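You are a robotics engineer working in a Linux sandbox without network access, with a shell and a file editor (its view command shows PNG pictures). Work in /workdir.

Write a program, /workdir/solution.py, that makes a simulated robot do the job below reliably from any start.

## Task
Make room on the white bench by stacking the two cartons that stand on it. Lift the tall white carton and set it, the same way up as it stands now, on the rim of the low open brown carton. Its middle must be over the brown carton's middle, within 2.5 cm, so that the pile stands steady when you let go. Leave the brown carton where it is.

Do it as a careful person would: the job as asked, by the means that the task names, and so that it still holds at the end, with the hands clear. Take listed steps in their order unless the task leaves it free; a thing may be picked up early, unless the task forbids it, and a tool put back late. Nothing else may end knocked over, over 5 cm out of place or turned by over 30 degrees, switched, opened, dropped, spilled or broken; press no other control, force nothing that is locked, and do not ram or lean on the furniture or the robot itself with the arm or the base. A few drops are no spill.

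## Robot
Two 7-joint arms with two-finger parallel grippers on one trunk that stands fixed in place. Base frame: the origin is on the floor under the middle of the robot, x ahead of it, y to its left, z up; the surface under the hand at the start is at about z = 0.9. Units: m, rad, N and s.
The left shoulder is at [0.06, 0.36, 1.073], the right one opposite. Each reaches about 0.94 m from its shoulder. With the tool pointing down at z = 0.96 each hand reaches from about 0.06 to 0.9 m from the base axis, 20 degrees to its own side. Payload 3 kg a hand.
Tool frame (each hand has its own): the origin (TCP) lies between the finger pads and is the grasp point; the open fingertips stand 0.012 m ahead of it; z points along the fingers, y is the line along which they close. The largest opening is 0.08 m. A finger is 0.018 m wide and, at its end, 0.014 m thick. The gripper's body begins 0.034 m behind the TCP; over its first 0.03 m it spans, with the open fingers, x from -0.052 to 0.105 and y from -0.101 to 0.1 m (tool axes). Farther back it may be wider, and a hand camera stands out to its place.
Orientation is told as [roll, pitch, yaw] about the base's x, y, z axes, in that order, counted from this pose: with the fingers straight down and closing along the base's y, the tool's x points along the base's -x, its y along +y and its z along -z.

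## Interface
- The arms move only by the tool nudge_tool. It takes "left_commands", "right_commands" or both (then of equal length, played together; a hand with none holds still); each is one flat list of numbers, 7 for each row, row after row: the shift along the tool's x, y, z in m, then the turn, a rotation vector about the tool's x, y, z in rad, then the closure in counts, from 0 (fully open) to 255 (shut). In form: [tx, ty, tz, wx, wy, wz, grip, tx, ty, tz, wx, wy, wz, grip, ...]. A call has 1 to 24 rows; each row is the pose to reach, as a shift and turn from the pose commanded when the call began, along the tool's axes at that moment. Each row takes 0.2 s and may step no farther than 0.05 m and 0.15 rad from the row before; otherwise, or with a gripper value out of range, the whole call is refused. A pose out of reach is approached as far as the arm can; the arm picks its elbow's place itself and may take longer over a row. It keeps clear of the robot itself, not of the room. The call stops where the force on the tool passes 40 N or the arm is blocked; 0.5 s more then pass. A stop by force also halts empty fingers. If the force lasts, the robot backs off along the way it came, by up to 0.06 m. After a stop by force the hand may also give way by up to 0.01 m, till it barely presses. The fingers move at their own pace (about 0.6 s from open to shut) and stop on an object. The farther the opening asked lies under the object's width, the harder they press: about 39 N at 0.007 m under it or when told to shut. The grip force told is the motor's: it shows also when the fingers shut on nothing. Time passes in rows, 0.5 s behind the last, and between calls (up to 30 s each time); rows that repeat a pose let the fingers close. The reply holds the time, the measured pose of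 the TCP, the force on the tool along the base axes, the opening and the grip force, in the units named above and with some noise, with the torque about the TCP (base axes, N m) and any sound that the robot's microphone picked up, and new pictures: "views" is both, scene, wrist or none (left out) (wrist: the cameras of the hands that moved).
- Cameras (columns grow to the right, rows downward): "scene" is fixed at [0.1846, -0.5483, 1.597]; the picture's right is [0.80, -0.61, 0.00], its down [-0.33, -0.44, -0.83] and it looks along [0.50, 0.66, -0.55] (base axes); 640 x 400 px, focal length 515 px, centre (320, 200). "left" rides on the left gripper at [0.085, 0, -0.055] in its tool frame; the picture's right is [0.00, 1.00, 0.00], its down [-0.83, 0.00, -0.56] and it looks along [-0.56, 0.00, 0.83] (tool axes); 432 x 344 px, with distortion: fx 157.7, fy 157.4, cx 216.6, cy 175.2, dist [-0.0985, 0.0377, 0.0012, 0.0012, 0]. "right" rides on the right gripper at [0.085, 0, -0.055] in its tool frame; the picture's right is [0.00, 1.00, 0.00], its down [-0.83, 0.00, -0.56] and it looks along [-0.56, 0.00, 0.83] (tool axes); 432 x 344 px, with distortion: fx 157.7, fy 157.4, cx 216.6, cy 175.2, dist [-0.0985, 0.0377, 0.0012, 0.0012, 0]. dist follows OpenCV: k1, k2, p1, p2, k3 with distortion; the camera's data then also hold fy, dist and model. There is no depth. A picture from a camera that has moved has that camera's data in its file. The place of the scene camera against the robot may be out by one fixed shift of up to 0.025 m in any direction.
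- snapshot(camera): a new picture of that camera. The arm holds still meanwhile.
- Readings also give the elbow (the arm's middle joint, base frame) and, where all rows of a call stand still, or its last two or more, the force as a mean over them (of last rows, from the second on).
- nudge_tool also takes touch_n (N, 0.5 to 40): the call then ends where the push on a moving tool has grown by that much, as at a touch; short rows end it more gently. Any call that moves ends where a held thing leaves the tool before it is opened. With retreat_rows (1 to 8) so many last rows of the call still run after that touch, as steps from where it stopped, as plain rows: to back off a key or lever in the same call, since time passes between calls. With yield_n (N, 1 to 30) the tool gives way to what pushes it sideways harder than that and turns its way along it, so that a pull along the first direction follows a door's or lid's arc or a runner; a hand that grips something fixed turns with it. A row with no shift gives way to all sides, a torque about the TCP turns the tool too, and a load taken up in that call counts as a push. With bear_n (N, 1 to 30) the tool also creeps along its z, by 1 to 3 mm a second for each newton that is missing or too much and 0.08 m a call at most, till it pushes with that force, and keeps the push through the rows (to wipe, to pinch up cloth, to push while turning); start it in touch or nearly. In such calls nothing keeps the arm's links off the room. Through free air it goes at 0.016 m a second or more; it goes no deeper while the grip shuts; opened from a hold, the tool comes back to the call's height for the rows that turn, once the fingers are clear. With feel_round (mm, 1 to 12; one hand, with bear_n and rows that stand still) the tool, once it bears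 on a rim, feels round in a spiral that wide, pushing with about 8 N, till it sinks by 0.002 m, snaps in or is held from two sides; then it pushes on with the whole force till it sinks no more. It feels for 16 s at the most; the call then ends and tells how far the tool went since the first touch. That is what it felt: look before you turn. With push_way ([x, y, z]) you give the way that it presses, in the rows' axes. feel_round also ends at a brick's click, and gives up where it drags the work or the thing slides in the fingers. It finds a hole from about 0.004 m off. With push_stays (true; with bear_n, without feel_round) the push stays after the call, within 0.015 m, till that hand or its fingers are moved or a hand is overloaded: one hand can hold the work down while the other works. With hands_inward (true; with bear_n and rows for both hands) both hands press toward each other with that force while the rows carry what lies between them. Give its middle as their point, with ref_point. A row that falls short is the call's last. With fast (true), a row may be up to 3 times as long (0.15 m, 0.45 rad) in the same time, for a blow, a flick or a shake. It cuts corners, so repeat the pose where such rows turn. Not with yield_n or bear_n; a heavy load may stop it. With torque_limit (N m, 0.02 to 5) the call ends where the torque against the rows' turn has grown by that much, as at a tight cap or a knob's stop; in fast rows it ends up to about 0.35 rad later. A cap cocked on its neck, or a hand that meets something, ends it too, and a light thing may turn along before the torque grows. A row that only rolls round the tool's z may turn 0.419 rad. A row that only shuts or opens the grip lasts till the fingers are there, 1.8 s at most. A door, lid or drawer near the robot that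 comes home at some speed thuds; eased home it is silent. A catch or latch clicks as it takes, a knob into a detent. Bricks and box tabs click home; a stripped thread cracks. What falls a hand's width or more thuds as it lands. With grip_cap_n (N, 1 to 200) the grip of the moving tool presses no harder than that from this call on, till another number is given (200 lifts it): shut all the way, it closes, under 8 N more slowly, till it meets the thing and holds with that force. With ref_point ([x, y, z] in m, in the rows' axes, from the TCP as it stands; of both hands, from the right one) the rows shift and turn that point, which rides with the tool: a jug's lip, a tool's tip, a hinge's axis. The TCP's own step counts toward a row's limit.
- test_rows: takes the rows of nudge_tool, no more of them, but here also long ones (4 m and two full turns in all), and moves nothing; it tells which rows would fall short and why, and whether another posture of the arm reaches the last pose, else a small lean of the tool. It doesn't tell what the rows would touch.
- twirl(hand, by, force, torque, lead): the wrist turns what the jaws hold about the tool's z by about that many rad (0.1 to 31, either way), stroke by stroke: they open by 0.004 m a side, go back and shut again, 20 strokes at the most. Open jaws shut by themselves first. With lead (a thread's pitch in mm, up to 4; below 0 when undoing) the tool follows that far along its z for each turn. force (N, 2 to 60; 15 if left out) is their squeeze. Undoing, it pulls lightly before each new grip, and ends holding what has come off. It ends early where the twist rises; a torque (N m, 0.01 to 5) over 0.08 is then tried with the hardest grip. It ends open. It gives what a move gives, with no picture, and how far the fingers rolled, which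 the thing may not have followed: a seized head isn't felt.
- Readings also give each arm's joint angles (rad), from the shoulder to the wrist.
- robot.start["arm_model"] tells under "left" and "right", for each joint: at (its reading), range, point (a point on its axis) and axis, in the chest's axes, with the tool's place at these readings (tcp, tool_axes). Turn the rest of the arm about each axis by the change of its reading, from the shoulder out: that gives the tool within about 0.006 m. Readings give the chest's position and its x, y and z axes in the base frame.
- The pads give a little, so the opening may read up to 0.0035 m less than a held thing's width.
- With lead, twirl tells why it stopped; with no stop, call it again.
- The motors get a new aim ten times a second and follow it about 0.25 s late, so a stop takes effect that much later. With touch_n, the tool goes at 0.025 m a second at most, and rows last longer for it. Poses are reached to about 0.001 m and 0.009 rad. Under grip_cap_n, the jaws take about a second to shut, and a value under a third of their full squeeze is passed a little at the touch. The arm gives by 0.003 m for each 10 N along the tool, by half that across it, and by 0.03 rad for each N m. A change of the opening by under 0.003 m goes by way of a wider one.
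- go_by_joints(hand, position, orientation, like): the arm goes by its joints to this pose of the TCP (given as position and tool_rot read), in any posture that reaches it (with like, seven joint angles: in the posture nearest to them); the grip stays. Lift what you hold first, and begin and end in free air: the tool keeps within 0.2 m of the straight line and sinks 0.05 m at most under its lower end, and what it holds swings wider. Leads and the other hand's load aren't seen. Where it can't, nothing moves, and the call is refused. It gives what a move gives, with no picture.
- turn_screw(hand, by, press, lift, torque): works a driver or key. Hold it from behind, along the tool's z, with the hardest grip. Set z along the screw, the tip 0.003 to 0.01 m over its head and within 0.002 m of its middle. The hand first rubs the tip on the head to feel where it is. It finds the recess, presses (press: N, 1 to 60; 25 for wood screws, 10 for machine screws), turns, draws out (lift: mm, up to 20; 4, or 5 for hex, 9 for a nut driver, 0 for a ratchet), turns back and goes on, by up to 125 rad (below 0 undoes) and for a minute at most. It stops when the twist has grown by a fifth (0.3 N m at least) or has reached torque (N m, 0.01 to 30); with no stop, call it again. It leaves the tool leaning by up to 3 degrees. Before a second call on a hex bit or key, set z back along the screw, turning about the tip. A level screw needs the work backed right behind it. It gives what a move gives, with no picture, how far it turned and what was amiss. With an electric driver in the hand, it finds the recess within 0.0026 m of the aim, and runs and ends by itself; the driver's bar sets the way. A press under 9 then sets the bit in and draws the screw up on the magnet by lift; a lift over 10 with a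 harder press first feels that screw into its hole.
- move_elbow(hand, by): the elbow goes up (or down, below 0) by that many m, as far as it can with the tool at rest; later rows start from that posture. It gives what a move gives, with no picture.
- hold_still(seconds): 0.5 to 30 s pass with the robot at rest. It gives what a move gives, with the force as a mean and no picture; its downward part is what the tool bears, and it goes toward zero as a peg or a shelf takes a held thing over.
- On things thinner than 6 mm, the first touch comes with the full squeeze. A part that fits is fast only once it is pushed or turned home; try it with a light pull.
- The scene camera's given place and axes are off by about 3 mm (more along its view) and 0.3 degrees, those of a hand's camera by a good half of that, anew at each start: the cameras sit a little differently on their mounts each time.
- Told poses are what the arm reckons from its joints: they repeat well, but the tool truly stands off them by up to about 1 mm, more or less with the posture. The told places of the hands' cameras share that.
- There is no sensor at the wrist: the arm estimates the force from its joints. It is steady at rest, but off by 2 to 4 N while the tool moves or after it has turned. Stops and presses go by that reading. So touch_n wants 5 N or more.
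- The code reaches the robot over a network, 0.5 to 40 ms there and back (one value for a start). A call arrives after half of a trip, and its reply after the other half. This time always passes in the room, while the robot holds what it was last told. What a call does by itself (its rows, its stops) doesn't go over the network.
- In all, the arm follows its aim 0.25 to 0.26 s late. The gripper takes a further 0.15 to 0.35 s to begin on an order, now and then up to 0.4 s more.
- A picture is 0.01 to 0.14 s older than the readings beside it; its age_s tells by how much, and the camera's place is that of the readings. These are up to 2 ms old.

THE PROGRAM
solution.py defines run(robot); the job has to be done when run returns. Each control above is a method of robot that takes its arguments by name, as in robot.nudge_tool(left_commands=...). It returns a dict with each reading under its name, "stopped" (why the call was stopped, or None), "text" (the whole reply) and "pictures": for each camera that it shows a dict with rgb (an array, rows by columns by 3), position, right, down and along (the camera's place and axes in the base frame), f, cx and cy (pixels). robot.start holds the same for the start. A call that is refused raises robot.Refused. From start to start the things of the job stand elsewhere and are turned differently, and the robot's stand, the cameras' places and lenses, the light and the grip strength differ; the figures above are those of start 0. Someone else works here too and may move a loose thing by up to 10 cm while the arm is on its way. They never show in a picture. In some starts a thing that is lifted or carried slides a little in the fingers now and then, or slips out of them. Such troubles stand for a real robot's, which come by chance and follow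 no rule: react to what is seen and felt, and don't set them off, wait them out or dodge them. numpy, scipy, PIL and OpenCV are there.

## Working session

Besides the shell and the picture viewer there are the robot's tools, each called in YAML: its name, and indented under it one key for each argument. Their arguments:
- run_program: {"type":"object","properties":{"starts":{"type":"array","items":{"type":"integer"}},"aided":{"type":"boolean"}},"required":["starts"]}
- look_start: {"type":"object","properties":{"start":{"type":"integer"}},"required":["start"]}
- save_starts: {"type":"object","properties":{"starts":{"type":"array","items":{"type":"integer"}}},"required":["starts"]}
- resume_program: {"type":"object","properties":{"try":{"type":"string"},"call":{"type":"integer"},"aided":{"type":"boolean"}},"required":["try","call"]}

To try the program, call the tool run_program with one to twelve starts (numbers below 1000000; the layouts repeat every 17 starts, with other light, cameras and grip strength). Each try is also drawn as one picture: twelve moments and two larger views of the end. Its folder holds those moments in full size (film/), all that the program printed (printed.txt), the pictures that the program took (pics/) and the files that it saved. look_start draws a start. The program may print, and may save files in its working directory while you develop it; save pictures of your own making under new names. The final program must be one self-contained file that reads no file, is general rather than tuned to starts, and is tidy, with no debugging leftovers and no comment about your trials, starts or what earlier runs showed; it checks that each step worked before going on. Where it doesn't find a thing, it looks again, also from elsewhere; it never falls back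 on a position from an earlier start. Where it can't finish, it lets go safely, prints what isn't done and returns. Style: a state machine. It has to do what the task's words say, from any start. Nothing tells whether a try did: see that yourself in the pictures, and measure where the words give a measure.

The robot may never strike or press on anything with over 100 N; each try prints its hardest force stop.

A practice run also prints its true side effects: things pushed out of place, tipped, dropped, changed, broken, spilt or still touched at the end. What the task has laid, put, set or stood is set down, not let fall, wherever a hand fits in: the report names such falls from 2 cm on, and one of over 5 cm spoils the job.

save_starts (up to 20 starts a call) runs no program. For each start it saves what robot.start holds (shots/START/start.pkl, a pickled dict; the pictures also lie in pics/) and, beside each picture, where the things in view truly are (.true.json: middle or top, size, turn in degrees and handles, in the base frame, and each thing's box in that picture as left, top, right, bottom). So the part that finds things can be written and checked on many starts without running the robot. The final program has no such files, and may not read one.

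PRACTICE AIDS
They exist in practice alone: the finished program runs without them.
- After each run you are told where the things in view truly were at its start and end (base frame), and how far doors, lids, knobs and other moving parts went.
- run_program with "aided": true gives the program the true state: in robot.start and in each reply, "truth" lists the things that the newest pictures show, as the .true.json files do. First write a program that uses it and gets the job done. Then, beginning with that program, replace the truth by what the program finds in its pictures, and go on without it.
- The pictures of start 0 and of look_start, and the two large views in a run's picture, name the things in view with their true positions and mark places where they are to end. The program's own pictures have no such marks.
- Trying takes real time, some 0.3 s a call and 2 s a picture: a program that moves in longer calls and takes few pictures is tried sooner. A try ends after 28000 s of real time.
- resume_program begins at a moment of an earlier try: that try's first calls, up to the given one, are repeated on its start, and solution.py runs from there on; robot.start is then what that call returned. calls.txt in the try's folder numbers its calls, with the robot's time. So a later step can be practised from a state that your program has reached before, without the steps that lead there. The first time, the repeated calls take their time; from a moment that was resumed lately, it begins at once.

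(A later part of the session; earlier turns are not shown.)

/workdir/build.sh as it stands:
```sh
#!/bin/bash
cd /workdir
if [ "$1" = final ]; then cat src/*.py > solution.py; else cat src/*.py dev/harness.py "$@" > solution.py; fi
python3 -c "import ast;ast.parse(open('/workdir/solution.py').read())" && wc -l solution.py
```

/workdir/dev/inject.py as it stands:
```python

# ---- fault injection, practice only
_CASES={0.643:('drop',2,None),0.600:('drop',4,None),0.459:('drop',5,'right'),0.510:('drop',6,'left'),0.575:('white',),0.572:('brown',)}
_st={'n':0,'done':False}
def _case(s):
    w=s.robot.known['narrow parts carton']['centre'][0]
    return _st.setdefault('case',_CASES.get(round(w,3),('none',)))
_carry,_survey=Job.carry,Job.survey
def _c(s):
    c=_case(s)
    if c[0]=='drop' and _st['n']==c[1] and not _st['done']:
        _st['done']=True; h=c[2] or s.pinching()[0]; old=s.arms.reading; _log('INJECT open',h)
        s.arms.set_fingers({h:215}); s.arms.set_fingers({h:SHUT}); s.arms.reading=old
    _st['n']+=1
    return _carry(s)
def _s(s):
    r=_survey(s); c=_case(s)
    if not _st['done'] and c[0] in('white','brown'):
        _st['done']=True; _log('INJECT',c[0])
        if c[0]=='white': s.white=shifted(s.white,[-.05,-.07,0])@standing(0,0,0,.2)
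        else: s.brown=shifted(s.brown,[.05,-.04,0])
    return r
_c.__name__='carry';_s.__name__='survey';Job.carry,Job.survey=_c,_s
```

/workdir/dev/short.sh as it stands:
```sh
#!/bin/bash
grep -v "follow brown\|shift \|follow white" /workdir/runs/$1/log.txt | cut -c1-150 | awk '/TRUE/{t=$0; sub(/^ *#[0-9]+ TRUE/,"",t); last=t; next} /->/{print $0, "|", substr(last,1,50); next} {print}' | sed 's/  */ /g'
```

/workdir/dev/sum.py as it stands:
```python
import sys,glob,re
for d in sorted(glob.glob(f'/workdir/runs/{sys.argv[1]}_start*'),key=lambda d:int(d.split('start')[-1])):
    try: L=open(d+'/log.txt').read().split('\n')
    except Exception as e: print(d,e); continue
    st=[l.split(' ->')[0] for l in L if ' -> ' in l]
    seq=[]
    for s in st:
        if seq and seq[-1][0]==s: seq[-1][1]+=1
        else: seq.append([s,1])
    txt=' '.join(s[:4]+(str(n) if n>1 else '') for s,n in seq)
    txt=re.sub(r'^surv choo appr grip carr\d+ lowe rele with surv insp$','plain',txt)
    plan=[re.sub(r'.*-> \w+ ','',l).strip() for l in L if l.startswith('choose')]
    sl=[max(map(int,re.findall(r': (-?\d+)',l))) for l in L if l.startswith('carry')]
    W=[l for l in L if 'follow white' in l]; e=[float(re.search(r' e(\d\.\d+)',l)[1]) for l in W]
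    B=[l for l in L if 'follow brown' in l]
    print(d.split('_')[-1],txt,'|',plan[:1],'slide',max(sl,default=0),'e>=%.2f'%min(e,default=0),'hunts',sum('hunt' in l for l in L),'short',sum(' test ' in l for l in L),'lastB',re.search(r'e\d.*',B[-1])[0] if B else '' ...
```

run_program:
  starts: [111,112,113,114,115,116,117,118]

```text
start 111: the program ran to its end; ended at 101 s after 83 calls; force stops 0; side effects: none; picture: runs/020_start111/film.png
truly, at the start (base frame, m): narrow parts carton middle [0.582, -0.241, 1.009], turned 172.0 degrees; small carton middle [0.751, 0.049, 0.94], turned -84.0 degrees; foam block middle [0.591, -0.173, 1.006], turned 172.0 degrees
truly, at the end (base frame, m): narrow parts carton middle [0.744, 0.05, 1.089], turned -173.0 degrees; small carton middle [0.751, 0.05, 0.94], turned -84.0 degrees
truly, parts that move: conveyor roller turns from 0 (shut) to 360 (open) degrees: 0 at the start, 0 to 0 on the way, 0 at the end; conveyor roller turns from 0 (shut) to 360 (open) degrees: 0 at the start, 0 to 0 on the way, 0 at the end; conveyor roller turns from 0 (shut) to 360 (open) degrees: 0 at the start, 0 to 0 on the way, 0 at the end; conveyor roller turns from 0 (shut) to 360 (open) degrees: 0 at the start, 0 to 0 on the way, 0 at the end; conveyor roller turns from 0 (shut) to 360 (open) degrees: 0 at the start, 0 to 0 on the way, 0 at the end; conveyor roller turns from 0 (shut) to 360 (open) degrees: 0 at the start, 0 to 0 on the way, 0 at the end; conveyor roller turns from 0 (shut) to 360 (open) degrees: 0 at the start, 0 to 0 on the way, 0 at the end; conveyor roller turns from 0 (shut) to 360 (open) degrees: 0 at the start, 0 to 0 on the way, 0 at the end
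The white carton stands on the brown one, 1 mm from its middle.

start 112: the program ran to its end; ended at 75 s after 88 calls; force stops 0; side effects: none; picture: runs/020_start112/film.png
truly, at the start (base frame, m): narrow parts carton middle [0.446, -0.131, 1.009], turned -178.0 degrees; small carton middle [0.759, 0.138, 0.94], turned 89.0 degrees; foam block middle [0.443, -0.062, 1.006], turned -178.0 degrees; torque arm cord middle [0.753, -0.532, 1.443]; red earthing clip middle [0.821, -0.569, 1.222], turned to 0.0 degrees (shut 0.0, open 75.0); conveyor roller middle [0.683, -0.31, 0.881], turned to 0.0 degrees (shut 0.0, open 360.0); conveyor roller middle [0.683, -0.361, 0.881], turned to 0.0 degrees (shut 0.0, open 360.0); green earthing clip middle [0.841, -0.588, 1.22], turned to 0.0 degrees (shut 0.0, open 75.0); conveyor roller middle [0.683, -0.412, 0.881], turned to 0.0 degrees (shut 0.0, open 360.0); spray bottle trigger middle [1.023, -0.19, 1.125], turned to -0.0 degrees (shut 0.0, open 20.0); conveyor roller middle [0.441, -0.31, 0.881], turned to 0.0 degrees (shut 0.0, open 360.0); conveyor roller middle [0.441, -0.361, 0.881], turned to 0.0 degrees (shut 0.0, open 360.0); conveyor roller middle [0.683, -0.462, 0.881], turned to 0.0 degrees (shut 0.0, open 360.0); clip bin middle [0.91, -0.478, 1.504], turned -90.0 degrees
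truly, at the end (base frame, m): narrow parts carton middle [0.761, 0.143, 1.089], turned 167.0 degrees; small carton middle [0.759, 0.139, 0.94], turned 89.0 degrees; torque arm cord middle [0.753, -0.532, 1.443]
truly, parts that move: red earthing clip turns from 0 (shut) to 75 (open) degrees: 0 at the start, 0 to 0 on the way, 0 at the end; conveyor roller turns from 0 (shut) to 360 (open) degrees: 0 at the start, 0 to 0 on the way, 0 at the end; conveyor roller turns from 0 (shut) to 360 (open) degrees: 0 at the start, 0 to 0 on the way, 0 at the end; green earthing clip turns from 0 (shut) to 75 (open) degrees: 0 at the start, 0 to 0 on the way, 0 at the end; conveyor roller turns from 0 (shut) to 360 (open) degrees: 0 at the start, 0 to 0 on the way, 0 at the end; spray bottle trigger turns from 0 (shut) to 20 (open) degrees: -0 at the start, -0 to -0 on the way, -0 at the end; conveyor roller turns from 0 (shut) to 360 (open) degrees: 0 at the start, 0 to 0 on the way, 0 at the end; conveyor roller turns from 0 (shut) to 360 (open) degrees: 0 at the start, 0 to 0 on the way, 0 at the end
The white carton stands on the brown one, 1 mm from its middle.

start 113: the program ran to its end; ended at 65 s after 83 calls; force stops 0; side effects: none; picture: runs/020_start113/film.png
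truly, at the start (base frame, m): narrow parts carton middle [0.548, -0.191, 1.009], turned 162.0 degrees; small carton middle [0.585, 0.134, 0.94], turned 109.0 degrees; foam block middle [0.569, -0.126, 1.006], turned 162.0 degrees; direction switch middle [0.844, 0.382, 1.133], turned to -12.0 degrees (shut -12.0, open 12.0); steel dish middle [0.636, 0.375, 0.91], turned -90.0 degrees; conveyor roller middle [0.491, -0.36, 0.881], turned to 0.0 degrees (shut 0.0, open 360.0); cordless screwdriver middle [0.867, 0.383, 1.055], turned -90.0 degrees; conveyor roller middle [0.491, -0.411, 0.881], turned to 0.0 degrees (shut 0.0, open 360.0); test button middle [0.695, 0.495, 0.948], slid to -0.0 (shut 0.0, open 0.003)
truly, at the end (base frame, m): narrow parts carton middle [0.586, 0.141, 1.089], turned 161.0 degrees; small carton middle [0.585, 0.136, 0.94], turned 109.0 degrees; foam block middle [0.606, 0.203, 1.086], turned 161.0 degrees
truly, parts that move: direction switch turns from -12 (shut) to 12 (open) degrees: -12 at the start, -12 to -12 on the way, -12 at the end; conveyor roller turns from 0 (shut) to 360 (open) degrees: 0 at the start, 0 to 0 on the way, 0 at the end; conveyor roller turns from 0 (shut) to 360 (open) degrees: 0 at the start, 0 to 0 on the way, 0 at the end; test button slides from 0 (shut) to 3 (open) mm: -0 at the start, -0 to -0 on the way, -0 at the end; conveyor roller turns from 0 (shut) to 360 (open) degrees: 0 at the start, 0 to 0 on the way, 0 at the end; conveyor roller turns from 0 (shut) to 360 (open) degrees: 0 at the start, 0 to 0 on the way, 0 at the end; conveyor roller turns from 0 (shut) to 360 (open) degrees: 0 at the start, 0 to 0 on the way, 0 at the end; conveyor roller turns from 0 (shut) to 360 (open) degrees: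 0 at the start, 0 to 0 on the way, 0 at the end
The white carton stands on the brown one, 2 mm from its middle.

start 114: the program ran to its end; ended at 60 s after 84 calls; force stops 0; side effects: none; picture: runs/020_start114/film.png
truly, at the start (base frame, m): narrow parts carton middle [0.459, -0.188, 1.009], turned 135.0 degrees; small carton middle [0.573, 0.166, 0.94], turned 117.0 degrees; direction switch middle [0.794, 0.382, 1.133], turned to -12.0 degrees (shut -12.0, open 12.0); foam block middle [0.508, -0.14, 1.006], turned 135.0 degrees; cordless screwdriver middle [0.817, 0.383, 1.055], turned -90.0 degrees; red earthing clip middle [0.821, -0.619, 1.222], turned to 0.0 degrees (shut 0.0, open 75.0); steel dish middle [0.552, 0.375, 0.91], turned -90.0 degrees; test button middle [0.645, 0.495, 0.948], slid to -0.0 (shut 0.0, open 0.003); conveyor roller middle [0.683, -0.36, 0.881], turned to 0.0 degrees (shut 0.0, open 360.0); green earthing clip middle [0.841, -0.638, 1.22], turned to 0.0 degrees (shut 0.0, open 75.0); conveyor roller middle [0.683, -0.411, 0.881], turned to 0.0 degrees (shut 0.0, open 360.0)
truly, at the end (base frame, m): narrow parts carton middle [0.57, 0.169, 1.089], turned 135.0 degrees; small carton middle [0.574, 0.167, 0.94], turned 117.0 degrees; foam block middle [0.618, 0.218, 1.086], turned 134.0 degrees
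truly, parts that move: direction switch turns from -12 (shut) to 12 (open) degrees: -12 at the start, -12 to -12 on the way, -12 at the end; red earthing clip turns from 0 (shut) to 75 (open) degrees: 0 at the start, 0 to 0 on the way, 0 at the end; test button slides from 0 (shut) to 3 (open) mm: -0 at the start, -0 to -0 on the way, -0 at the end; conveyor roller turns from 0 (shut) to 360 (open) degrees: 0 at the start, 0 to 0 on the way, 0 at the end; green earthing clip turns from 0 (shut) to 75 (open) degrees: 0 at the start, 0 to 0 on the way, 0 at the end; conveyor roller turns from 0 (shut) to 360 (open) degrees: 0 at the start, 0 to 0 on the way, 0 at the end; conveyor roller turns from 0 (shut) to 360 (open) degrees: 0 at the start, 0 to 0 on the way, 0 at the end; conveyor roller turns from 0 (shut) to 360 (open) degrees: 0 at the start, 0 to 0 on the way, 0 at the end
The white carton stands on the brown one, 5 mm from its middle.

start 115: the program ran to its end; ended at 81 s after 83 calls; force stops 0; side effects: none; picture: runs/020_start115/film.png
truly, at the start (base frame, m): narrow parts carton middle [0.572, -0.129, 1.009], turned -175.0 degrees; small carton middle [0.617, 0.201, 0.94], turned 144.0 degrees; foam block middle [0.566, -0.06, 1.006], turned -175.0 degrees; direction switch middle [0.794, 0.432, 1.133], turned to -12.0 degrees (shut -12.0, open 12.0); conveyor roller middle [0.441, -0.31, 0.881], turned to 0.0 degrees (shut 0.0, open 360.0); black screw middle [0.565, 0.415, 0.907], turned 175.0 degrees; conveyor roller middle [0.683, -0.31, 0.881], turned to 0.0 degrees (shut 0.0, open 360.0); steel dish middle [0.556, 0.425, 0.91], turned -90.0 degrees; cordless screwdriver middle [0.817, 0.433, 1.055], turned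 -90.0 degrees; conveyor roller middle [0.441, -0.361, 0.881], turned to 0.0 degrees (shut 0.0, open 360.0); conveyor roller middle [0.683, -0.361, 0.881], turned to 0.0 degrees (shut 0.0, open 360.0)
truly, at the end (base frame, m): narrow parts carton middle [0.618, 0.197, 1.089], turned 170.0 degrees; small carton middle [0.618, 0.202, 0.94], turned 144.0 degrees; foam block middle [0.628, 0.264, 1.086], turned 170.0 degrees
truly, parts that move: direction switch turns from -12 (shut) to 12 (open) degrees: -12 at the start, -12 to -12 on the way, -12 at the end; conveyor roller turns from 0 (shut) to 360 (open) degrees: 0 at the start, 0 to 0 on the way, 0 at the end; conveyor roller turns from 0 (shut) to 360 (open) degrees: 0 at the start, 0 to 0 on the way, 0 at the end; conveyor roller turns from 0 (shut) to 360 (open) degrees: 0 at the start, 0 to 0 on the way, 0 at the end; conveyor roller turns from 0 (shut) to 360 (open) degrees: 0 at the start, 0 to 0 on the way, 0 at the end; conveyor roller turns from 0 (shut) to 360 (open) degrees: 0 at the start, 0 to 0 on the way, 0 at the end; conveyor roller turns from 0 (shut) to 360 (open) degrees: 0 at the start, 0 to 0 on the way, 0 at the end; conveyor roller turns from 0 (shut) to 360 (open) degrees: 0 at the start, 0 to 0 on the way, 0 at the end
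The white carton stands on the brown one, 6 mm from its middle.

start 116: the program ran to its end; ended at 57 s after 79 calls; force stops 0; side effects: none; picture: runs/020_start116/film.png
truly, at the start (base frame, m): narrow parts carton middle [0.51, -0.193, 1.009], turned -60.0 degrees; small carton middle [0.601, 0.126, 0.94], turned -157.0 degrees; foam block middle [0.451, -0.228, 1.006], turned -60.0 degrees; direction switch middle [0.794, 0.332, 1.133], turned to -12.0 degrees (shut -12.0, open 12.0); cordless screwdriver middle [0.817, 0.333, 1.055], turned -90.0 degrees
truly, at the end (base frame, m): narrow parts carton middle [0.601, 0.13, 1.089], turned -119.0 degrees; small carton middle [0.599, 0.126, 0.94], turned -157.0 degrees; foam block middle [0.541, 0.164, 1.086], turned -119.0 degrees
truly, parts that move: direction switch turns from -12 (shut) to 12 (open) degrees: -12 at the start, -12 to -12 on the way, -12 at the end; conveyor roller turns from 0 (shut) to 360 (open) degrees: 0 at the start, 0 to 0 on the way, 0 at the end; conveyor roller turns from 0 (shut) to 360 (open) degrees: 0 at the start, 0 to 0 on the way, 0 at the end; conveyor roller turns from 0 (shut) to 360 (open) degrees: 0 at the start, 0 to 0 on the way, 0 at the end; conveyor roller turns from 0 (shut) to 360 (open) degrees: 0 at the start, 0 to 0 on the way, 0 at the end; conveyor roller turns from 0 (shut) to 360 (open) degrees: 0 at the start, 0 to 0 on the way, 0 at the end; spray bottle trigger turns from 0 (shut) to 20 (open) degrees: -0 at the start, -0 to -0 on the way, -0 at the end; conveyor roller turns from 0 (shut) to 360 (open) degrees: 0 at the start, 0 to 0 on the way, 0 at the end
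The white carton stands on the brown one, 2 mm from its middle.

start 117: the program ran to its end; ended at 80 s after 81 calls; force stops 0; side effects: none; picture: runs/020_start117/film.png
truly, at the start (base frame, m): narrow parts carton middle [0.745, -0.143, 1.009], turned 51.0 degrees; small carton middle [0.665, 0.173, 0.94], turned 80.0 degrees; direction switch middle [0.744, 0.432, 1.133], turned to -12.0 degrees (shut -12.0, open 12.0); torque arm cord middle [0.703, -0.532, 1.443]; foam block middle [0.798, -0.186, 1.006], turned 51.0 degrees; cordless screwdriver middle [0.767, 0.433, 1.055], turned -90.0 degrees; red earthing clip middle [0.771, -0.569, 1.222], turned to 0.0 degrees (shut 0.0, open 75.0)
truly, at the end (base frame, m): narrow parts carton middle [0.663, 0.17, 1.089], turned 81.0 degrees; small carton middle [0.666, 0.172, 0.94], turned 80.0 degrees; torque arm cord middle [0.703, -0.532, 1.443]; foam block middle [0.731, 0.159, 1.086], turned 81.0 degrees; direction switch middle [0.744, 0.432, 1.133], turned to -12.0 degrees (shut -12.0, open 12.0)
truly, parts that move: direction switch turns from -12 (shut) to 12 (open) degrees: -12 at the start, -12 to -12 on the way, -12 at the end; red earthing clip turns from 0 (shut) to 75 (open) degrees: 0 at the start, 0 to 0 on the way, 0 at the end; conveyor roller turns from 0 (shut) to 360 (open) degrees: 0 at the start, 0 to 0 on the way, 0 at the end; tare button slides from 0 (shut) to 2 (open) mm: -0 at the start, -0 to -0 on the way, -0 at the end; conveyor roller turns from 0 (shut) to 360 (open) degrees: 0 at the start, 0 to 0 on the way, 0 at the end; spray bottle trigger turns from 0 (shut) to 20 (open) degrees: -0 at the start, -0 to -0 on the way, -0 at the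 end; conveyor roller turns from 0 (shut) to 360 (open) degrees: 0 at the start, 0 to 0 on the way, 0 at the end; conveyor roller turns from 0 (shut) to 360 (open) degrees: 0 at the start, 0 to 0 on the way, 0 at the end
The white carton stands on the brown one, 3 mm from its middle.

start 118: the program ran to its end; ended at 51 s after 79 calls; force stops 0; side effects: none; picture: runs/020_start118/film.png
truly, at the start (base frame, m): narrow parts carton middle [0.558, -0.174, 1.009], turned 67.0 degrees; small carton middle [0.577, 0.116, 0.94], turned -165.0 degrees; foam block middle [0.621, -0.201, 1.006], turned 67.0 degrees; spray bottle trigger middle [0.973, -0.24, 1.125], turned to -0.0 degrees (shut 0.0, open 20.0); conveyor roller middle [0.633, -0.411, 0.881], turned to 0.0 degrees (shut 0.0, open 360.0); conveyor roller middle [0.633, -0.462, 0.881], turned to 0.0 degrees (shut 0.0, open 360.0); conveyor roller middle [0.391, -0.36, 0.881], turned to 0.0 degrees (shut 0.0, open 360.0)
truly, at the end (base frame, m): narrow parts carton middle [0.576, 0.115, 1.089], turned 67.0 degrees; small carton middle [0.579, 0.116, 0.94], turned -165.0 degrees; foam block middle [0.638, 0.087, 1.086], turned 67.0 degrees; direction switch middle [0.744, 0.382, 1.133], turned to -12.0 degrees (shut -12.0, open 12.0)
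truly, parts that move: spray bottle trigger turns from 0 (shut) to 20 (open) degrees: -0 at the start, -0 to -0 on the way, -0 at the end; conveyor roller turns from 0 (shut) to 360 (open) degrees: 0 at the start, 0 to 0 on the way, 0 at the end; conveyor roller turns from 0 (shut) to 360 (open) degrees: 0 at the start, 0 to 0 on the way, 0 at the end; conveyor roller turns from 0 (shut) to 360 (open) degrees: 0 at the start, 0 to 0 on the way, 0 at the end; direction switch turns from -12 (shut) to 12 (open) degrees: -12 at the start, -12 to -12 on the way, -12 at the end; conveyor roller turns from 0 (shut) to 360 (open) degrees: 0 at the start, 0 to 0 on the way, 0 at the end; conveyor roller turns from 0 (shut) to 360 (open) degrees: 0 at the start, 0 to 0 on the way, 0 at the end; conveyor roller turns from 0 (shut) to 360 (open) degrees: 0 at the start, 0 to 0 on the way, 0 at the end
The white carton stands on the brown one, 3 mm from its middle.
```

View /workdir/runs/019_start106/film.png

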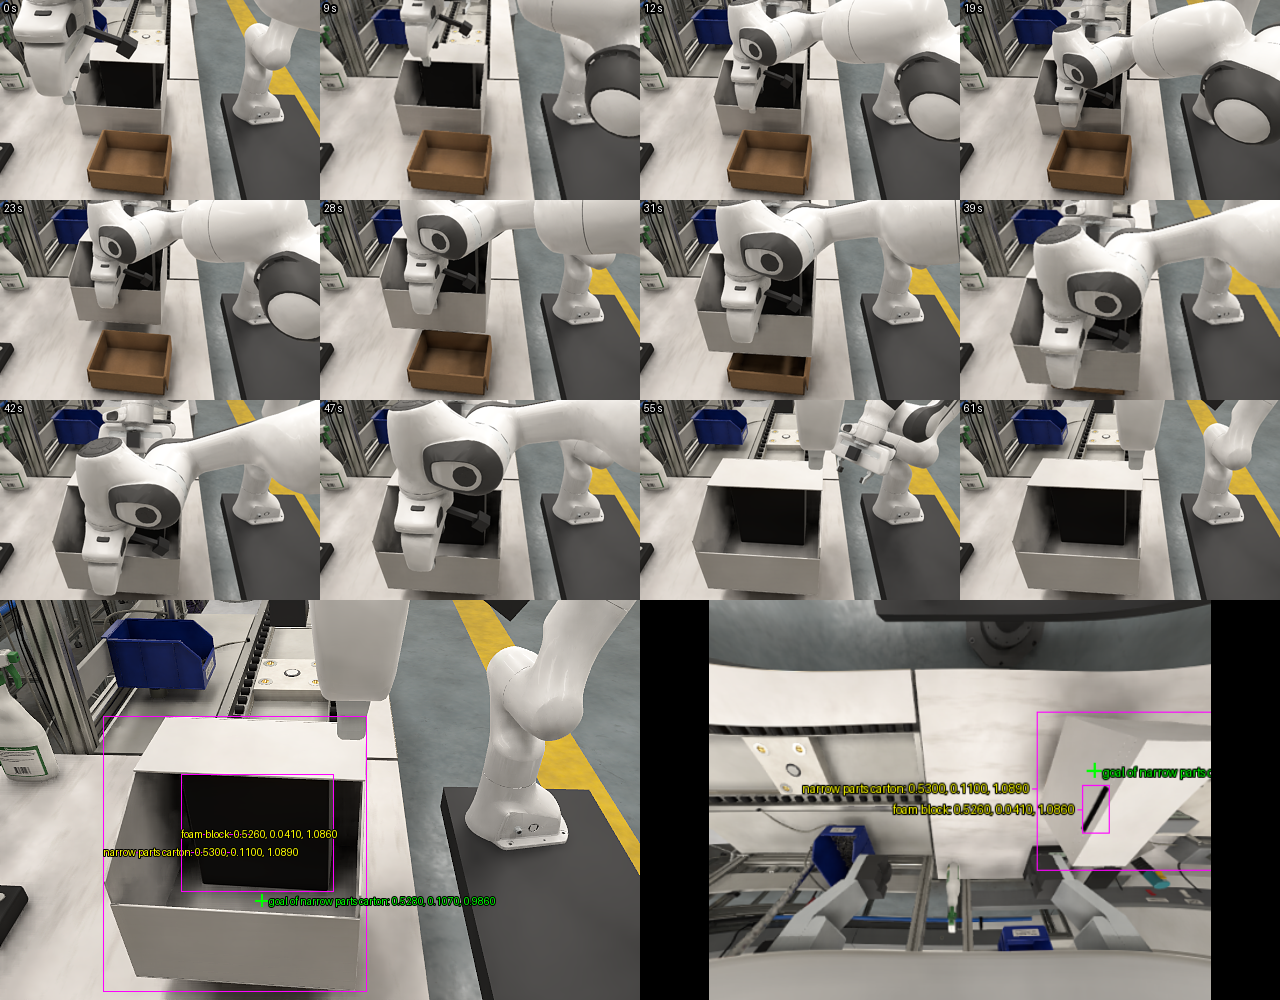

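```bash
cd /workdir; ls runs/020_start111 runs/020_start111/pics | head -20; cut -c1-150 runs/020_start111/calls.txt | grep -v snapshot | head -50; for d in runs/019_* runs/020_*; do echo $d $(grep -ci "left the tool\|thud\|slip" $d/calls.txt) holds $(grep -c hold_still $d/calls.txt) nudges $(grep -c nudge $d/calls.txt); done; md5sum solution.py runs/020_start111/solution.py
```

```text
runs/020_start111:
calls.txt
film
film.png
pics
printed.txt
solution.py

runs/020_start111/pics:
000_left.json
000_left.png
000_right.json
000_right.png
000_scene.json
000_scene.png
002_left.json
002_left.png
003_right.json
003_right.png
004_scene.json
1 1.5 s nudge_tool
5 5.3 s test_rows
6 9.9 s nudge_tool
7 11.2 s nudge_tool
11 16.9 s nudge_tool
15 23.5 s nudge_tool
16 25.2 s nudge_tool
17 26.7 s nudge_tool
21 30.9 s test_rows
22 31.8 s nudge_tool
26 35.5 s test_rows
27 36.6 s nudge_tool
31 41.0 s test_rows
32 42.1 s nudge_tool
36 47.0 s test_rows
37 48.5 s nudge_tool
41 52.8 s test_rows
42 54.3 s nudge_tool
46 59.2 s test_rows
47 60.7 s nudge_tool
51 62.1 s test_rows
52 63.6 s nudge_tool
56 68.6 s test_rows
57 69.8 s nudge_tool
61 70.6 s test_rows
62 72.7 s nudge_tool
66 75.2 s nudge_tool
67 76.9 s nudge_tool
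68 78.2 s nudge_tool
72 82.9 s nudge_tool
73 87.4 s nudge_tool
74 89.2 s nudge_tool
78 92.6 s test_rows
79 94.9 s nudge_tool
83 101.4 s nudge_tool
runs/019_start102 0 holds 0 nudges 20
runs/019_start103 0 holds 0 nudges 20
runs/019_start104 0 holds 0 nudges 22
runs/019_start105 0 holds 0 nudges 25
runs/019_start106 0 holds 0 nudges 21
runs/019_start107 0 holds 0 nudges 20
runs/019_start108 0 holds 0 nudges 25
runs/019_start109 0 holds 0 nudges 22
runs/019_start110 0 holds 0 nudges 21
runs/020_start111 0 holds 0 nudges 24
runs/020_start112 0 holds 0 nudges 25
runs/020_start113 0 holds 0 nudges 24
runs/020_start114 0 holds 0 nudges 21
runs/020_start115 0 holds 0 nudges 24
runs/020_start116 0 holds 0 nudges 20
runs/020_start117 0 holds 0 nudges 22
runs/020_start118 0 holds 0 nudges 20
4e30836ef5986a39e4e7e4f1ffd43c40  solution.py
4e30836ef5986a39e4e7e4f1ffd43c40  runs/020_start111/solution.py
```

View /workdir/runs/020_start111/film.png

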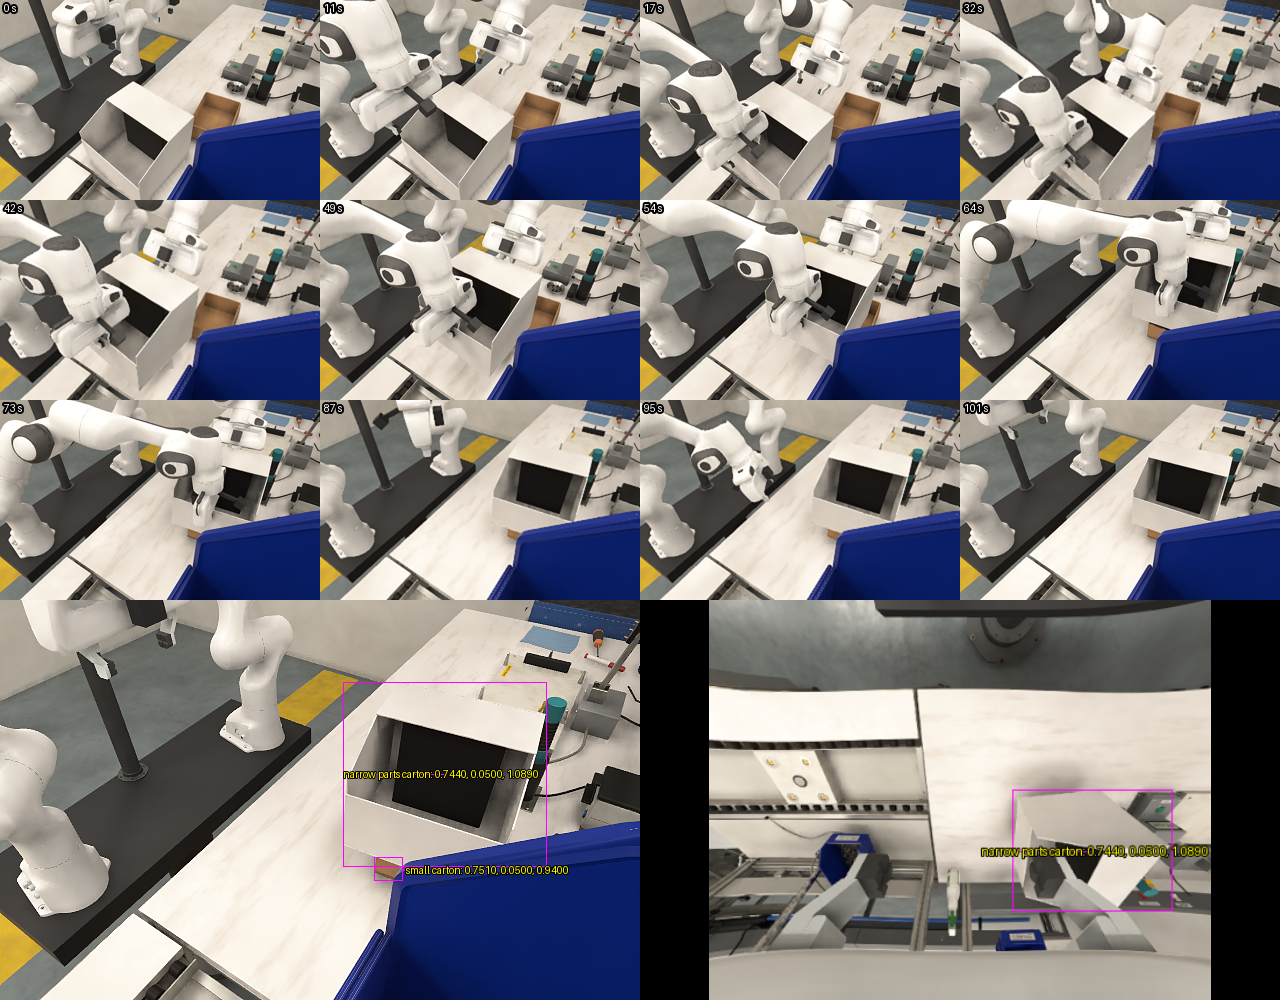

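```bash
cd /workdir; ./build.sh dev/inject.py
```

```text
1417 solution.py
```

run_program:
  starts: [55,36,46,48,47]
  aided: true

```text
start 55: the program ran to its end; ended at 114 s after 133 calls; force stops 0; side effects: none; picture: runs/021_start55/film.png
truly, at the start (base frame, m): narrow parts carton middle [0.575, -0.144, 1.009], turned -3.0 degrees; small carton middle [0.528, 0.111, 0.94], turned -4.0 degrees; foam block middle [0.571, -0.213, 1.006], turned -3.0 degrees; direction switch middle [0.794, 0.332, 1.133], turned to -12.0 degrees (shut -12.0, open 12.0); conveyor roller middle [0.441, -0.41, 0.881], turned to 0.0 degrees (shut 0.0, open 360.0); cordless screwdriver middle [0.817, 0.333, 1.055], turned -90.0 degrees; conveyor roller middle [0.441, -0.461, 0.881], turned to 0.0 degrees (shut 0.0, open 360.0); conveyor roller middle [0.683, -0.41, 0.881], turned to 0.0 degrees (shut 0.0, open 360.0); test button middle [0.645, 0.445, 0.948], slid to -0.0 (shut 0.0, open 0.003)
truly, at the end (base frame, m): narrow parts carton middle [0.531, 0.106, 1.089], turned -4.0 degrees; small carton middle [0.529, 0.11, 0.94], turned -4.0 degrees; foam block middle [0.526, 0.031, 1.086], turned -4.0 degrees
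truly, parts that move: direction switch turns from -12 (shut) to 12 (open) degrees: -12 at the start, -12 to -12 on the way, -12 at the end; conveyor roller turns from 0 (shut) to 360 (open) degrees: 0 at the start, 0 to 0 on the way, 0 at the end; conveyor roller turns from 0 (shut) to 360 (open) degrees: 0 at the start, 0 to 0 on the way, 0 at the end; conveyor roller turns from 0 (shut) to 360 (open) degrees: 0 at the start, 0 to 0 on the way, 0 at the end; test button slides from 0 (shut) to 3 (open) mm: -0 at the start, -0 to -0 on the way, -0 at the end; conveyor roller turns from 0 (shut) to 360 (open) degrees: 0 at the start, 0 to 0 on the way, 0 at the end; conveyor roller turns from 0 (shut) to 360 (open) degrees: 0 at the start, 0 to 0 on the way, 0 at the end; conveyor roller turns from 0 (shut) to 360 (open) degrees: 0 at the start, 0 to 0 on the way, 0 at the end
The white carton stands on the brown one, 1 mm from its middle.

start 36: the program ran to its end; ended at 103 s after 125 calls; force stops 0; side effects: none; picture: runs/021_start36/film.png
truly, at the start (base frame, m): narrow parts carton middle [0.643, -0.133, 1.009], turned -3.0 degrees; small carton middle [0.564, 0.176, 0.94], turned -122.0 degrees; direction switch middle [0.744, 0.382, 1.133], turned to -12.0 degrees (shut -12.0, open 12.0); foam block middle [0.639, -0.202, 1.006], turned -3.0 degrees; cordless screwdriver middle [0.767, 0.383, 1.055], turned -90.0 degrees; test button middle [0.595, 0.495, 0.948], slid to -0.0 (shut 0.0, open 0.003); steel dish middle [0.66, 0.375, 0.91], turned -90.0 degrees; conveyor roller middle [0.633, -0.36, 0.881], turned to 0.0 degrees (shut 0.0, open 360.0); conveyor roller middle [0.391, -0.36, 0.881], turned to 0.0 degrees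 (shut 0.0, open 360.0); conveyor roller middle [0.633, -0.411, 0.881], turned to 0.0 degrees (shut 0.0, open 360.0); conveyor roller middle [0.391, -0.411, 0.881], turned to 0.0 degrees (shut 0.0, open 360.0)
truly, at the end (base frame, m): narrow parts carton middle [0.562, 0.178, 1.089], turned -1.0 degrees; small carton middle [0.564, 0.175, 0.94], turned -122.0 degrees; foam block middle [0.558, 0.116, 1.086], turned 5.0 degrees; direction switch middle [0.744, 0.382, 1.133], turned to -12.0 degrees (shut -12.0, open 12.0)
truly, parts that move: direction switch turns from -12 (shut) to 12 (open) degrees: -12 at the start, -12 to -12 on the way, -12 at the end; test button slides from 0 (shut) to 3 (open) mm: -0 at the start, -0 to -0 on the way, -0 at the end; conveyor roller turns from 0 (shut) to 360 (open) degrees: 0 at the start, 0 to 0 on the way, 0 at the end; conveyor roller turns from 0 (shut) to 360 (open) degrees: 0 at the start, 0 to 0 on the way, 0 at the end; conveyor roller turns from 0 (shut) to 360 (open) degrees: 0 at the start, 0 to 0 on the way, 0 at the end; conveyor roller turns from 0 (shut) to 360 (open) degrees: 0 at the start, 0 to 0 on the way, 0 at the end; red earthing clip turns from 0 (shut) to 75 (open) degrees: 0 at the start, 0 to 0 on the way, 0 at the end; spray bottle trigger turns from 0 (shut) to 20 (open) degrees: -0 at the start, -0 to -0 on the way, -0 at the end
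The white carton stands on the brown one, 3 mm from its middle.

start 46: the program ran to its end; ended at 85 s after 107 calls; force stops 0; side effects: none; picture: runs/021_start46/film.png
truly, at the start (base frame, m): narrow parts carton middle [0.459, -0.188, 1.009], turned 135.0 degrees; small carton middle [0.573, 0.166, 0.94], turned 117.0 degrees; foam block middle [0.508, -0.14, 1.006], turned 135.0 degrees; cordless screwdriver middle [0.817, 0.383, 1.055], turned -90.0 degrees; black screw middle [0.561, 0.365, 0.907], turned 175.0 degrees; black screw middle [0.547, 0.362, 0.907], turned 8.0 degrees; black screw middle [0.575, 0.376, 0.907], turned 175.0 degrees; steel dish middle [0.552, 0.375, 0.91], turned -90.0 degrees; black screw middle [0.556, 0.39, 0.907], turned 177.0 degrees; black screw middle [0.537, 0.383, 0.907], turned 165.0 degrees; test button middle [0.645, 0.495, 0.948], slid to -0.0 (shut 0.0, open 0.003); conveyor roller middle [0.683, -0.36, 0.881], turned to 0.0 degrees (shut 0.0, open 360.0); conveyor roller middle [0.683, -0.411, 0.881], turned to 0.0 degrees (shut 0.0, open 360.0); spray bottle trigger middle [1.023, -0.24, 1.125], turned to -0.0 degrees (shut 0.0, open 20.0); torque arm cord middle [0.753, -0.582, 1.443]; conveyor roller middle [0.441, -0.36, 0.881], turned to 0.0 degrees (shut 0.0, open 360.0)
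truly, at the end (base frame, m): narrow parts carton middle [0.572, 0.169, 1.089], turned 139.0 degrees; small carton middle [0.574, 0.168, 0.94], turned 117.0 degrees; foam block middle [0.616, 0.221, 1.086], turned 140.0 degrees
truly, parts that move: test button slides from 0 (shut) to 3 (open) mm: -0 at the start, -0 to -0 on the way, -0 at the end; conveyor roller turns from 0 (shut) to 360 (open) degrees: 0 at the start, 0 to 0 on the way, 0 at the end; conveyor roller turns from 0 (shut) to 360 (open) degrees: 0 at the start, 0 to 0 on the way, 0 at the end; spray bottle trigger turns from 0 (shut) to 20 (open) degrees: -0 at the start, -0 to -0 on the way, -0 at the end; conveyor roller turns from 0 (shut) to 360 (open) degrees: 0 at the start, 0 to 0 on the way, 0 at the end; conveyor roller turns from 0 (shut) to 360 (open) degrees: 0 at the start, 0 to 0 on the way, 0 at the end; conveyor roller turns from 0 (shut) to 360 (open) degrees: 0 at the start, 0 to 0 on the way, 0 at the end; conveyor roller turns from 0 (shut) to 360 (open) degrees: 0 at the start, 0 to 0 on the way, 0 at the end
The white carton stands on the brown one, 2 mm from its middle.

start 48: the program ran to its end; ended at 63 s after 83 calls; force stops 0; side effects: none; picture: runs/021_start48/film.png
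truly, at the start (base frame, m): narrow parts carton middle [0.51, -0.193, 1.009], turned -60.0 degrees; small carton middle [0.601, 0.126, 0.94], turned -157.0 degrees; foam block middle [0.451, -0.228, 1.006], turned -60.0 degrees; direction switch middle [0.794, 0.332, 1.133], turned to -12.0 degrees (shut -12.0, open 12.0); black screw middle [0.497, 0.312, 0.907], turned 8.0 degrees; black screw middle [0.511, 0.315, 0.907], turned 175.0 degrees
truly, at the end (base frame, m): narrow parts carton middle [0.603, 0.123, 1.089], turned -90.0 degrees; small carton middle [0.598, 0.127, 0.94], turned -156.0 degrees; foam block middle [0.534, 0.122, 1.086], turned -89.0 degrees
truly, parts that move: direction switch turns from -12 (shut) to 12 (open) degrees: -12 at the start, -12 to -12 on the way, -12 at the end; conveyor roller turns from 0 (shut) to 360 (open) degrees: 0 at the start, 0 to 0 on the way, 0 at the end; conveyor roller turns from 0 (shut) to 360 (open) degrees: 0 at the start, 0 to 0 on the way, 0 at the end; conveyor roller turns from 0 (shut) to 360 (open) degrees: 0 at the start, 0 to 0 on the way, 0 at the end; conveyor roller turns from 0 (shut) to 360 (open) degrees: 0 at the start, 0 to 0 on the way, 0 at the end; conveyor roller turns from 0 (shut) to 360 (open) degrees: 0 at the start, 0 to 0 on the way, 0 at the end; conveyor roller turns from 0 (shut) to 360 (open) degrees: 0 at the start, 0 to 0 on the way, 0 at the end; red earthing clip turns from 0 (shut) to 75 (open) degrees: 0 at the start, 0 to 0 on the way, 0 at the end
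The white carton stands on the brown one, 7 mm from its middle.

start 47: the program ran to its end; ended at 113 s after 124 calls; force stops 0; side effects: none; picture: runs/021_start47/film.png
truly, at the start (base frame, m): narrow parts carton middle [0.572, -0.129, 1.009], turned -175.0 degrees; small carton middle [0.618, 0.2, 0.94], turned 144.0 degrees; foam block middle [0.566, -0.061, 1.006], turned -175.0 degrees; direction switch middle [0.794, 0.432, 1.133], turned to -12.0 degrees (shut -12.0, open 12.0); steel dish middle [0.556, 0.425, 0.91], turned -90.0 degrees; conveyor roller middle [0.441, -0.31, 0.881], turned to 0.0 degrees (shut 0.0, open 360.0); conveyor roller middle [0.441, -0.361, 0.881], turned to 0.0 degrees (shut 0.0, open 360.0); conveyor roller middle [0.683, -0.31, 0.881], turned to 0.0 degrees (shut 0.0, open 360.0); cordless screwdriver middle [0.817, 0.433, 1.055], turned -90.0 degrees; red earthing clip middle [0.821, -0.569, 1.222], turned to 0.0 degrees (shut 0.0, open 75.0); conveyor roller middle [0.683, -0.361, 0.881], turned to 0.0 degrees (shut 0.0, open 360.0)
truly, at the end (base frame, m): narrow parts carton middle [0.621, 0.197, 1.089], turned 168.0 degrees; small carton middle [0.618, 0.202, 0.94], turned 144.0 degrees; foam block middle [0.631, 0.263, 1.086], turned 168.0 degrees
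truly, parts that move: direction switch turns from -12 (shut) to 12 (open) degrees: -12 at the start, -12 to -12 on the way, -12 at the end; conveyor roller turns from 0 (shut) to 360 (open) degrees: 0 at the start, 0 to 0 on the way, 0 at the end; conveyor roller turns from 0 (shut) to 360 (open) degrees: 0 at the start, 0 to 0 on the way, 0 at the end; conveyor roller turns from 0 (shut) to 360 (open) degrees: 0 at the start, 0 to 0 on the way, 0 at the end; red earthing clip turns from 0 (shut) to 75 (open) degrees: 0 at the start, 0 to 0 on the way, 0 at the end; conveyor roller turns from 0 (shut) to 360 (open) degrees: 0 at the start, 0 to 0 on the way, 0 at the end; conveyor roller turns from 0 (shut) to 360 (open) degrees: 0 at the start, 0 to 0 on the way, 0 at the end; conveyor roller turns from 0 (shut) to 360 (open) degrees: 0 at the start, 0 to 0 on the way, 0 at the end
The white carton stands on the brown one, 5 mm from its middle.
```

```bash
cd /workdir; python3 dev/sum.py 021 | cut -c1-220; grep -h "INJECT\|left the tool" runs/021_*/log.txt | cut -c1-140; dev/short.sh 021_start47 | cut -c1-130 | head -60; ./build.sh final; md5sum solution.py dev/final_v1.py
```

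```text
start36 surv choo appr grip carr3 resc rele with surv choo appr grip carr7 lowe rele with surv insp | ['way2 L0 R0 turn 0 draw 0.00'] slide 7 e>=0.29 hunts 1 short 0 lastB e0.71 c0.95 n20 m1.9 d2.1 v3 real time 285
start46 surv choo appr grip carr6 resc regr appr grip carr3 lowe rele with surv insp | ['way0 L0 R1 turn 0 draw 0.00'] slide 0 e>=0.43 hunts 2 short 0 lastB e0.65 c1.00 n52 m2.9 d1.1 v3 real time 244
start47 surv choo appr grip rero carr2 resc rele with surv choo appr grip carr7 lowe rele with surv insp | ['way3 L0 R1 turn 0 draw 0.00'] slide 11 e>=0.34 hunts 4 short 0 lastB e0.43 c1.00 n37 m1.1 d2.0 v3 real time 309
start48 plain | ['way1 L3 R4 turn -30 draw 0.00'] slide 31 e>=0.67 hunts 0 short 0 lastB e0.54 c1.00 n36 m1.8 d1.5 v3 real time 153
start55 surv choo appr with surv choo appr grip carr2 resc rele with surv choo appr grip carr7 lowe rele with surv insp | ['way2 L0 R0 turn 0 draw 0.00'] slide 21 e>=0.13 hunts 3 short 0 lastB e0.68 c1.00 n46 m2.9 d1.2 v
INJECT open left
INJECT open right
INJECT brown
   #33 t33.7 nudge [1, 1, -1] 0.0 [0, -1, 0] 0.0 stopped in row 1 (right hand): the held thing left the tool; the commanded pose is now the 
INJECT open left
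INJECT white
   #45 t44.0 nudge [-3, -1, 0] 0.0 [0, -1, -1] 0.0 stopped in row 1 (left hand): the held thing left the tool; the commanded pose is now the
 #1 t1.3 nudge [2, 0, 0] 79.9 [0, 0, -1] 79.9 
 search white (0.569 -0.132 z0.900 y-174.8 t-0.0,-0.0) e0.63 c1.00 n208 m5.4 d0.4 v2
 search brown (0.616 0.195 z0.900 y143.5 t-0.0,-0.0) e0.55 c1.00 n86 m2.7 d0.8 v2
survey -> choose | [0.572, -0.129, 1.009] -175.0 tilt 0 foot 0.9 | b
INJECT brown
 #6 t9.6 nudge [2, 0, 0] 79.9 [-4, 3, 2] 79.9 
 #7 t11.1 nudge [1, 0, 0] 79.9 [-4, 3, 2] 79.9 
choose -> approach way3 L0 R1 turn 0 draw 0.00 | [0.572, -0.129, 1.009] -175.0 tilt 0 foot 0.9 | b
 hunt brown (0.612 0.200 z0.900 y143.6 t-0.0,-0.0) e0.54 c1.00 n60 m2.3 d0.9 v3
 search brown (0.612 0.200 z0.900 y143.6 t-0.0,-0.0) e0.54 c1.00 n60 m2.3 d0.9 v3
 #11 t16.8 nudge [2, -2, 3] 79.9 [-4, 4, 3] 79.9 
 #15 t20.5 nudge [0, -1, -2] 79.9 [1, 1, 1] 79.9 
approach -> grip | [0.572, -0.129, 1.009] -175.0 tilt 0 foot 0.9 | b
 #16 t22.4 nudge [1, -1, -1] 0.0 [0, 1, 1] 2.9 
 #17 t23.9 nudge [-5, 21, 8] 0.0 [5, -17, 0] 2.7 
grip -> reroute {'left': 0, 'right': 0} | [0.572, -0.128, 1.009] -175.0 tilt 0 foot 0.9 | b
reroute -> carry way3 L0 R1 turn 0 draw 0.00 | [0.572, -0.128, 1.009] -175.0 tilt 0 foot 0.9 | b
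 #23 t26.1 nudge [-1, 13, -3] 0.0 [2, -11, -7] 2.9 
carry -> carry {'left': 0, 'right': 0} | [0.572, -0.129, 1.025] -175.0 tilt 0 foot 0.916 |
 #28 t28.2 nudge [1, 0, -1] 0.0 [0, 0, 0] 0.0 
carry -> rescue {'left': 0, 'right': 0} | [0.572, -0.129, 1.025] -175.0 tilt 0 foot 0.916 |
 #29 t29.2 hold_ [0, 0, -1] 0.0 [0, 0, 0] 0.0 
 search white (0.562 -0.132 z0.900 y-176.9 t-0.0,-0.0) e0.69 c1.00 n234 m6.7 d0.4 v3
rescue -> release {'left': 73, 'right': 73} | [0.566, -0.131, 1.009] -177.0 tilt 0 foot 0.9 | b
 #33 t33.7 nudge [1, 1, -1] 0.0 [0, -1, 0] 0.0 stopped in row 1 (right hand): the held thing left the tool; the commanded pose is 
 #34 t35.2 nudge [1, 0, -1] 0.0 [0, -1, 0] 0.0 
 #35 t36.9 nudge [0, 0, -1] 0.0 [0, -1, 0] 79.7 
release -> withdraw | [0.566, -0.131, 1.009] -177.0 tilt 0 foot 0.9 | b
 #36 t38.3 nudge [2, 0, -2] 0.0 [0, 0, 0] 79.7 
 #40 t39.9 nudge [2, 1, -2] 0.0 [-1, 0, 1] 79.7 
withdraw -> survey | [0.566, -0.131, 1.009] -177.0 tilt 0 foot 0.9 | b
 #41 t44.4 nudge [0, 3, -1] 79.7 [2, -2, -3] 79.7 
 #42 t45.9 nudge [-1, 3, -2] 79.7 [4, -4, -3] 79.7 
survey -> choose | [0.566, -0.131, 1.009] -177.0 tilt 0 foot 0.9 | b
 #47 t51.8 nudge [-1, 1, 0] 79.7 [0, -1, 1] 79.7 
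 #48 t53.3 nudge [0, 1, 0] 79.7 [-1, 0, 0] 79.7 
choose -> approach way3 L0 R0 turn -15 draw 0.00 | [0.566, -0.131, 1.009] -177.0 tilt 0 foot 0.9 | b
 #52 t55.7 nudge [0, 1, -1] 79.7 [0, -1, -1] 79.7 
 #56 t59.2 nudge [0, 0, 0] 79.7 [1, 1, 1] 79.7 
approach -> grip | [0.566, -0.131, 1.009] -177.0 tilt 0 foot 0.9 | b
 #57 t60.9 nudge [0, 0, 0] 0.0 [1, 1, 0] 2.9 
 #58 t62.4 nudge [-1, 13, 1] 0.0 [0, -10, 1] 2.9 
grip -> carry {'left': 0, 'right': 0} | [0.567, -0.129, 1.009] -177.0 tilt 0 foot 0.9 | b
 #63 t64.3 nudge [1, 13, -1] 0.0 [0, -12, -7] 2.8 
carry -> carry {'left': 0, 'right': 0} | [0.566, -0.13, 1.025] -177.0 tilt 0 foot 0.915 | 
 #68 t66.3 nudge [-3, 17, 3] 0.0 [2, -13, -8] 2.8 
carry -> carry {'left': 0, 'right': 0} | [0.566, -0.13, 1.076] -177.0 tilt 1 foot 0.965 | 
 #73 t68.5 nudge [1, 8, -2] 0.0 [1, -10, -7] 2.7 
carry -> carry {'left': 0, 'right': 0} | [0.567, -0.13, 1.128] -177.0 tilt 1 foot 1.017 | 
 #78 t70.9 nudge [0, 11, 2] 0.0 [0, -12, -6] 2.9 
carry -> carry {'left': 0, 'right': 0} | [0.58, -0.049, 1.127] 179.0 tilt 1 foot 1.016 | b
 #83 t73.5 nudge [2, 12, 2] 0.0 [-1, -12, -7] 2.9 
carry -> carry {'left': 0, 'right': 0} | [0.594, 0.034, 1.126] 175.0 tilt 1 foot 1.014 | b
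 #88 t76.1 nudge [1, 13, 1] 0.0 [-2, -14, -8] 2.8 
carry -> carry {'left': 0, 'right': 0} | [0.608, 0.116, 1.125] 171.0 tilt 2 foot 1.013 | b
 #93 t78.7 nudge [1, 12, 2] 0.0 [-2, -13, -8] 2.9 
 hunt brown (0.615 0.201 z0.900 y142.8 t-0.0,-0.0) e0.53 c1.00 n42 m1.8 d1.1 v3
 search brown (0.933 -0.324 z0.900 y104.9 t-0.0,0.0) e0.60 c0.83 n14 m0.9 d4.1 v3
carry -> lower {'left': 11, 'right': 9} | [0.621, 0.198, 1.126] 168.0 tilt 1 foot 1.013 | b
 #98 t84.5 nudge [3, 11, 1] 0.0 [-3, -11, -6] 2.9 
1334 solution.py
4e30836ef5986a39e4e7e4f1ffd43c40  solution.py
4e30836ef5986a39e4e7e4f1ffd43c40  dev/final_v1.py
```

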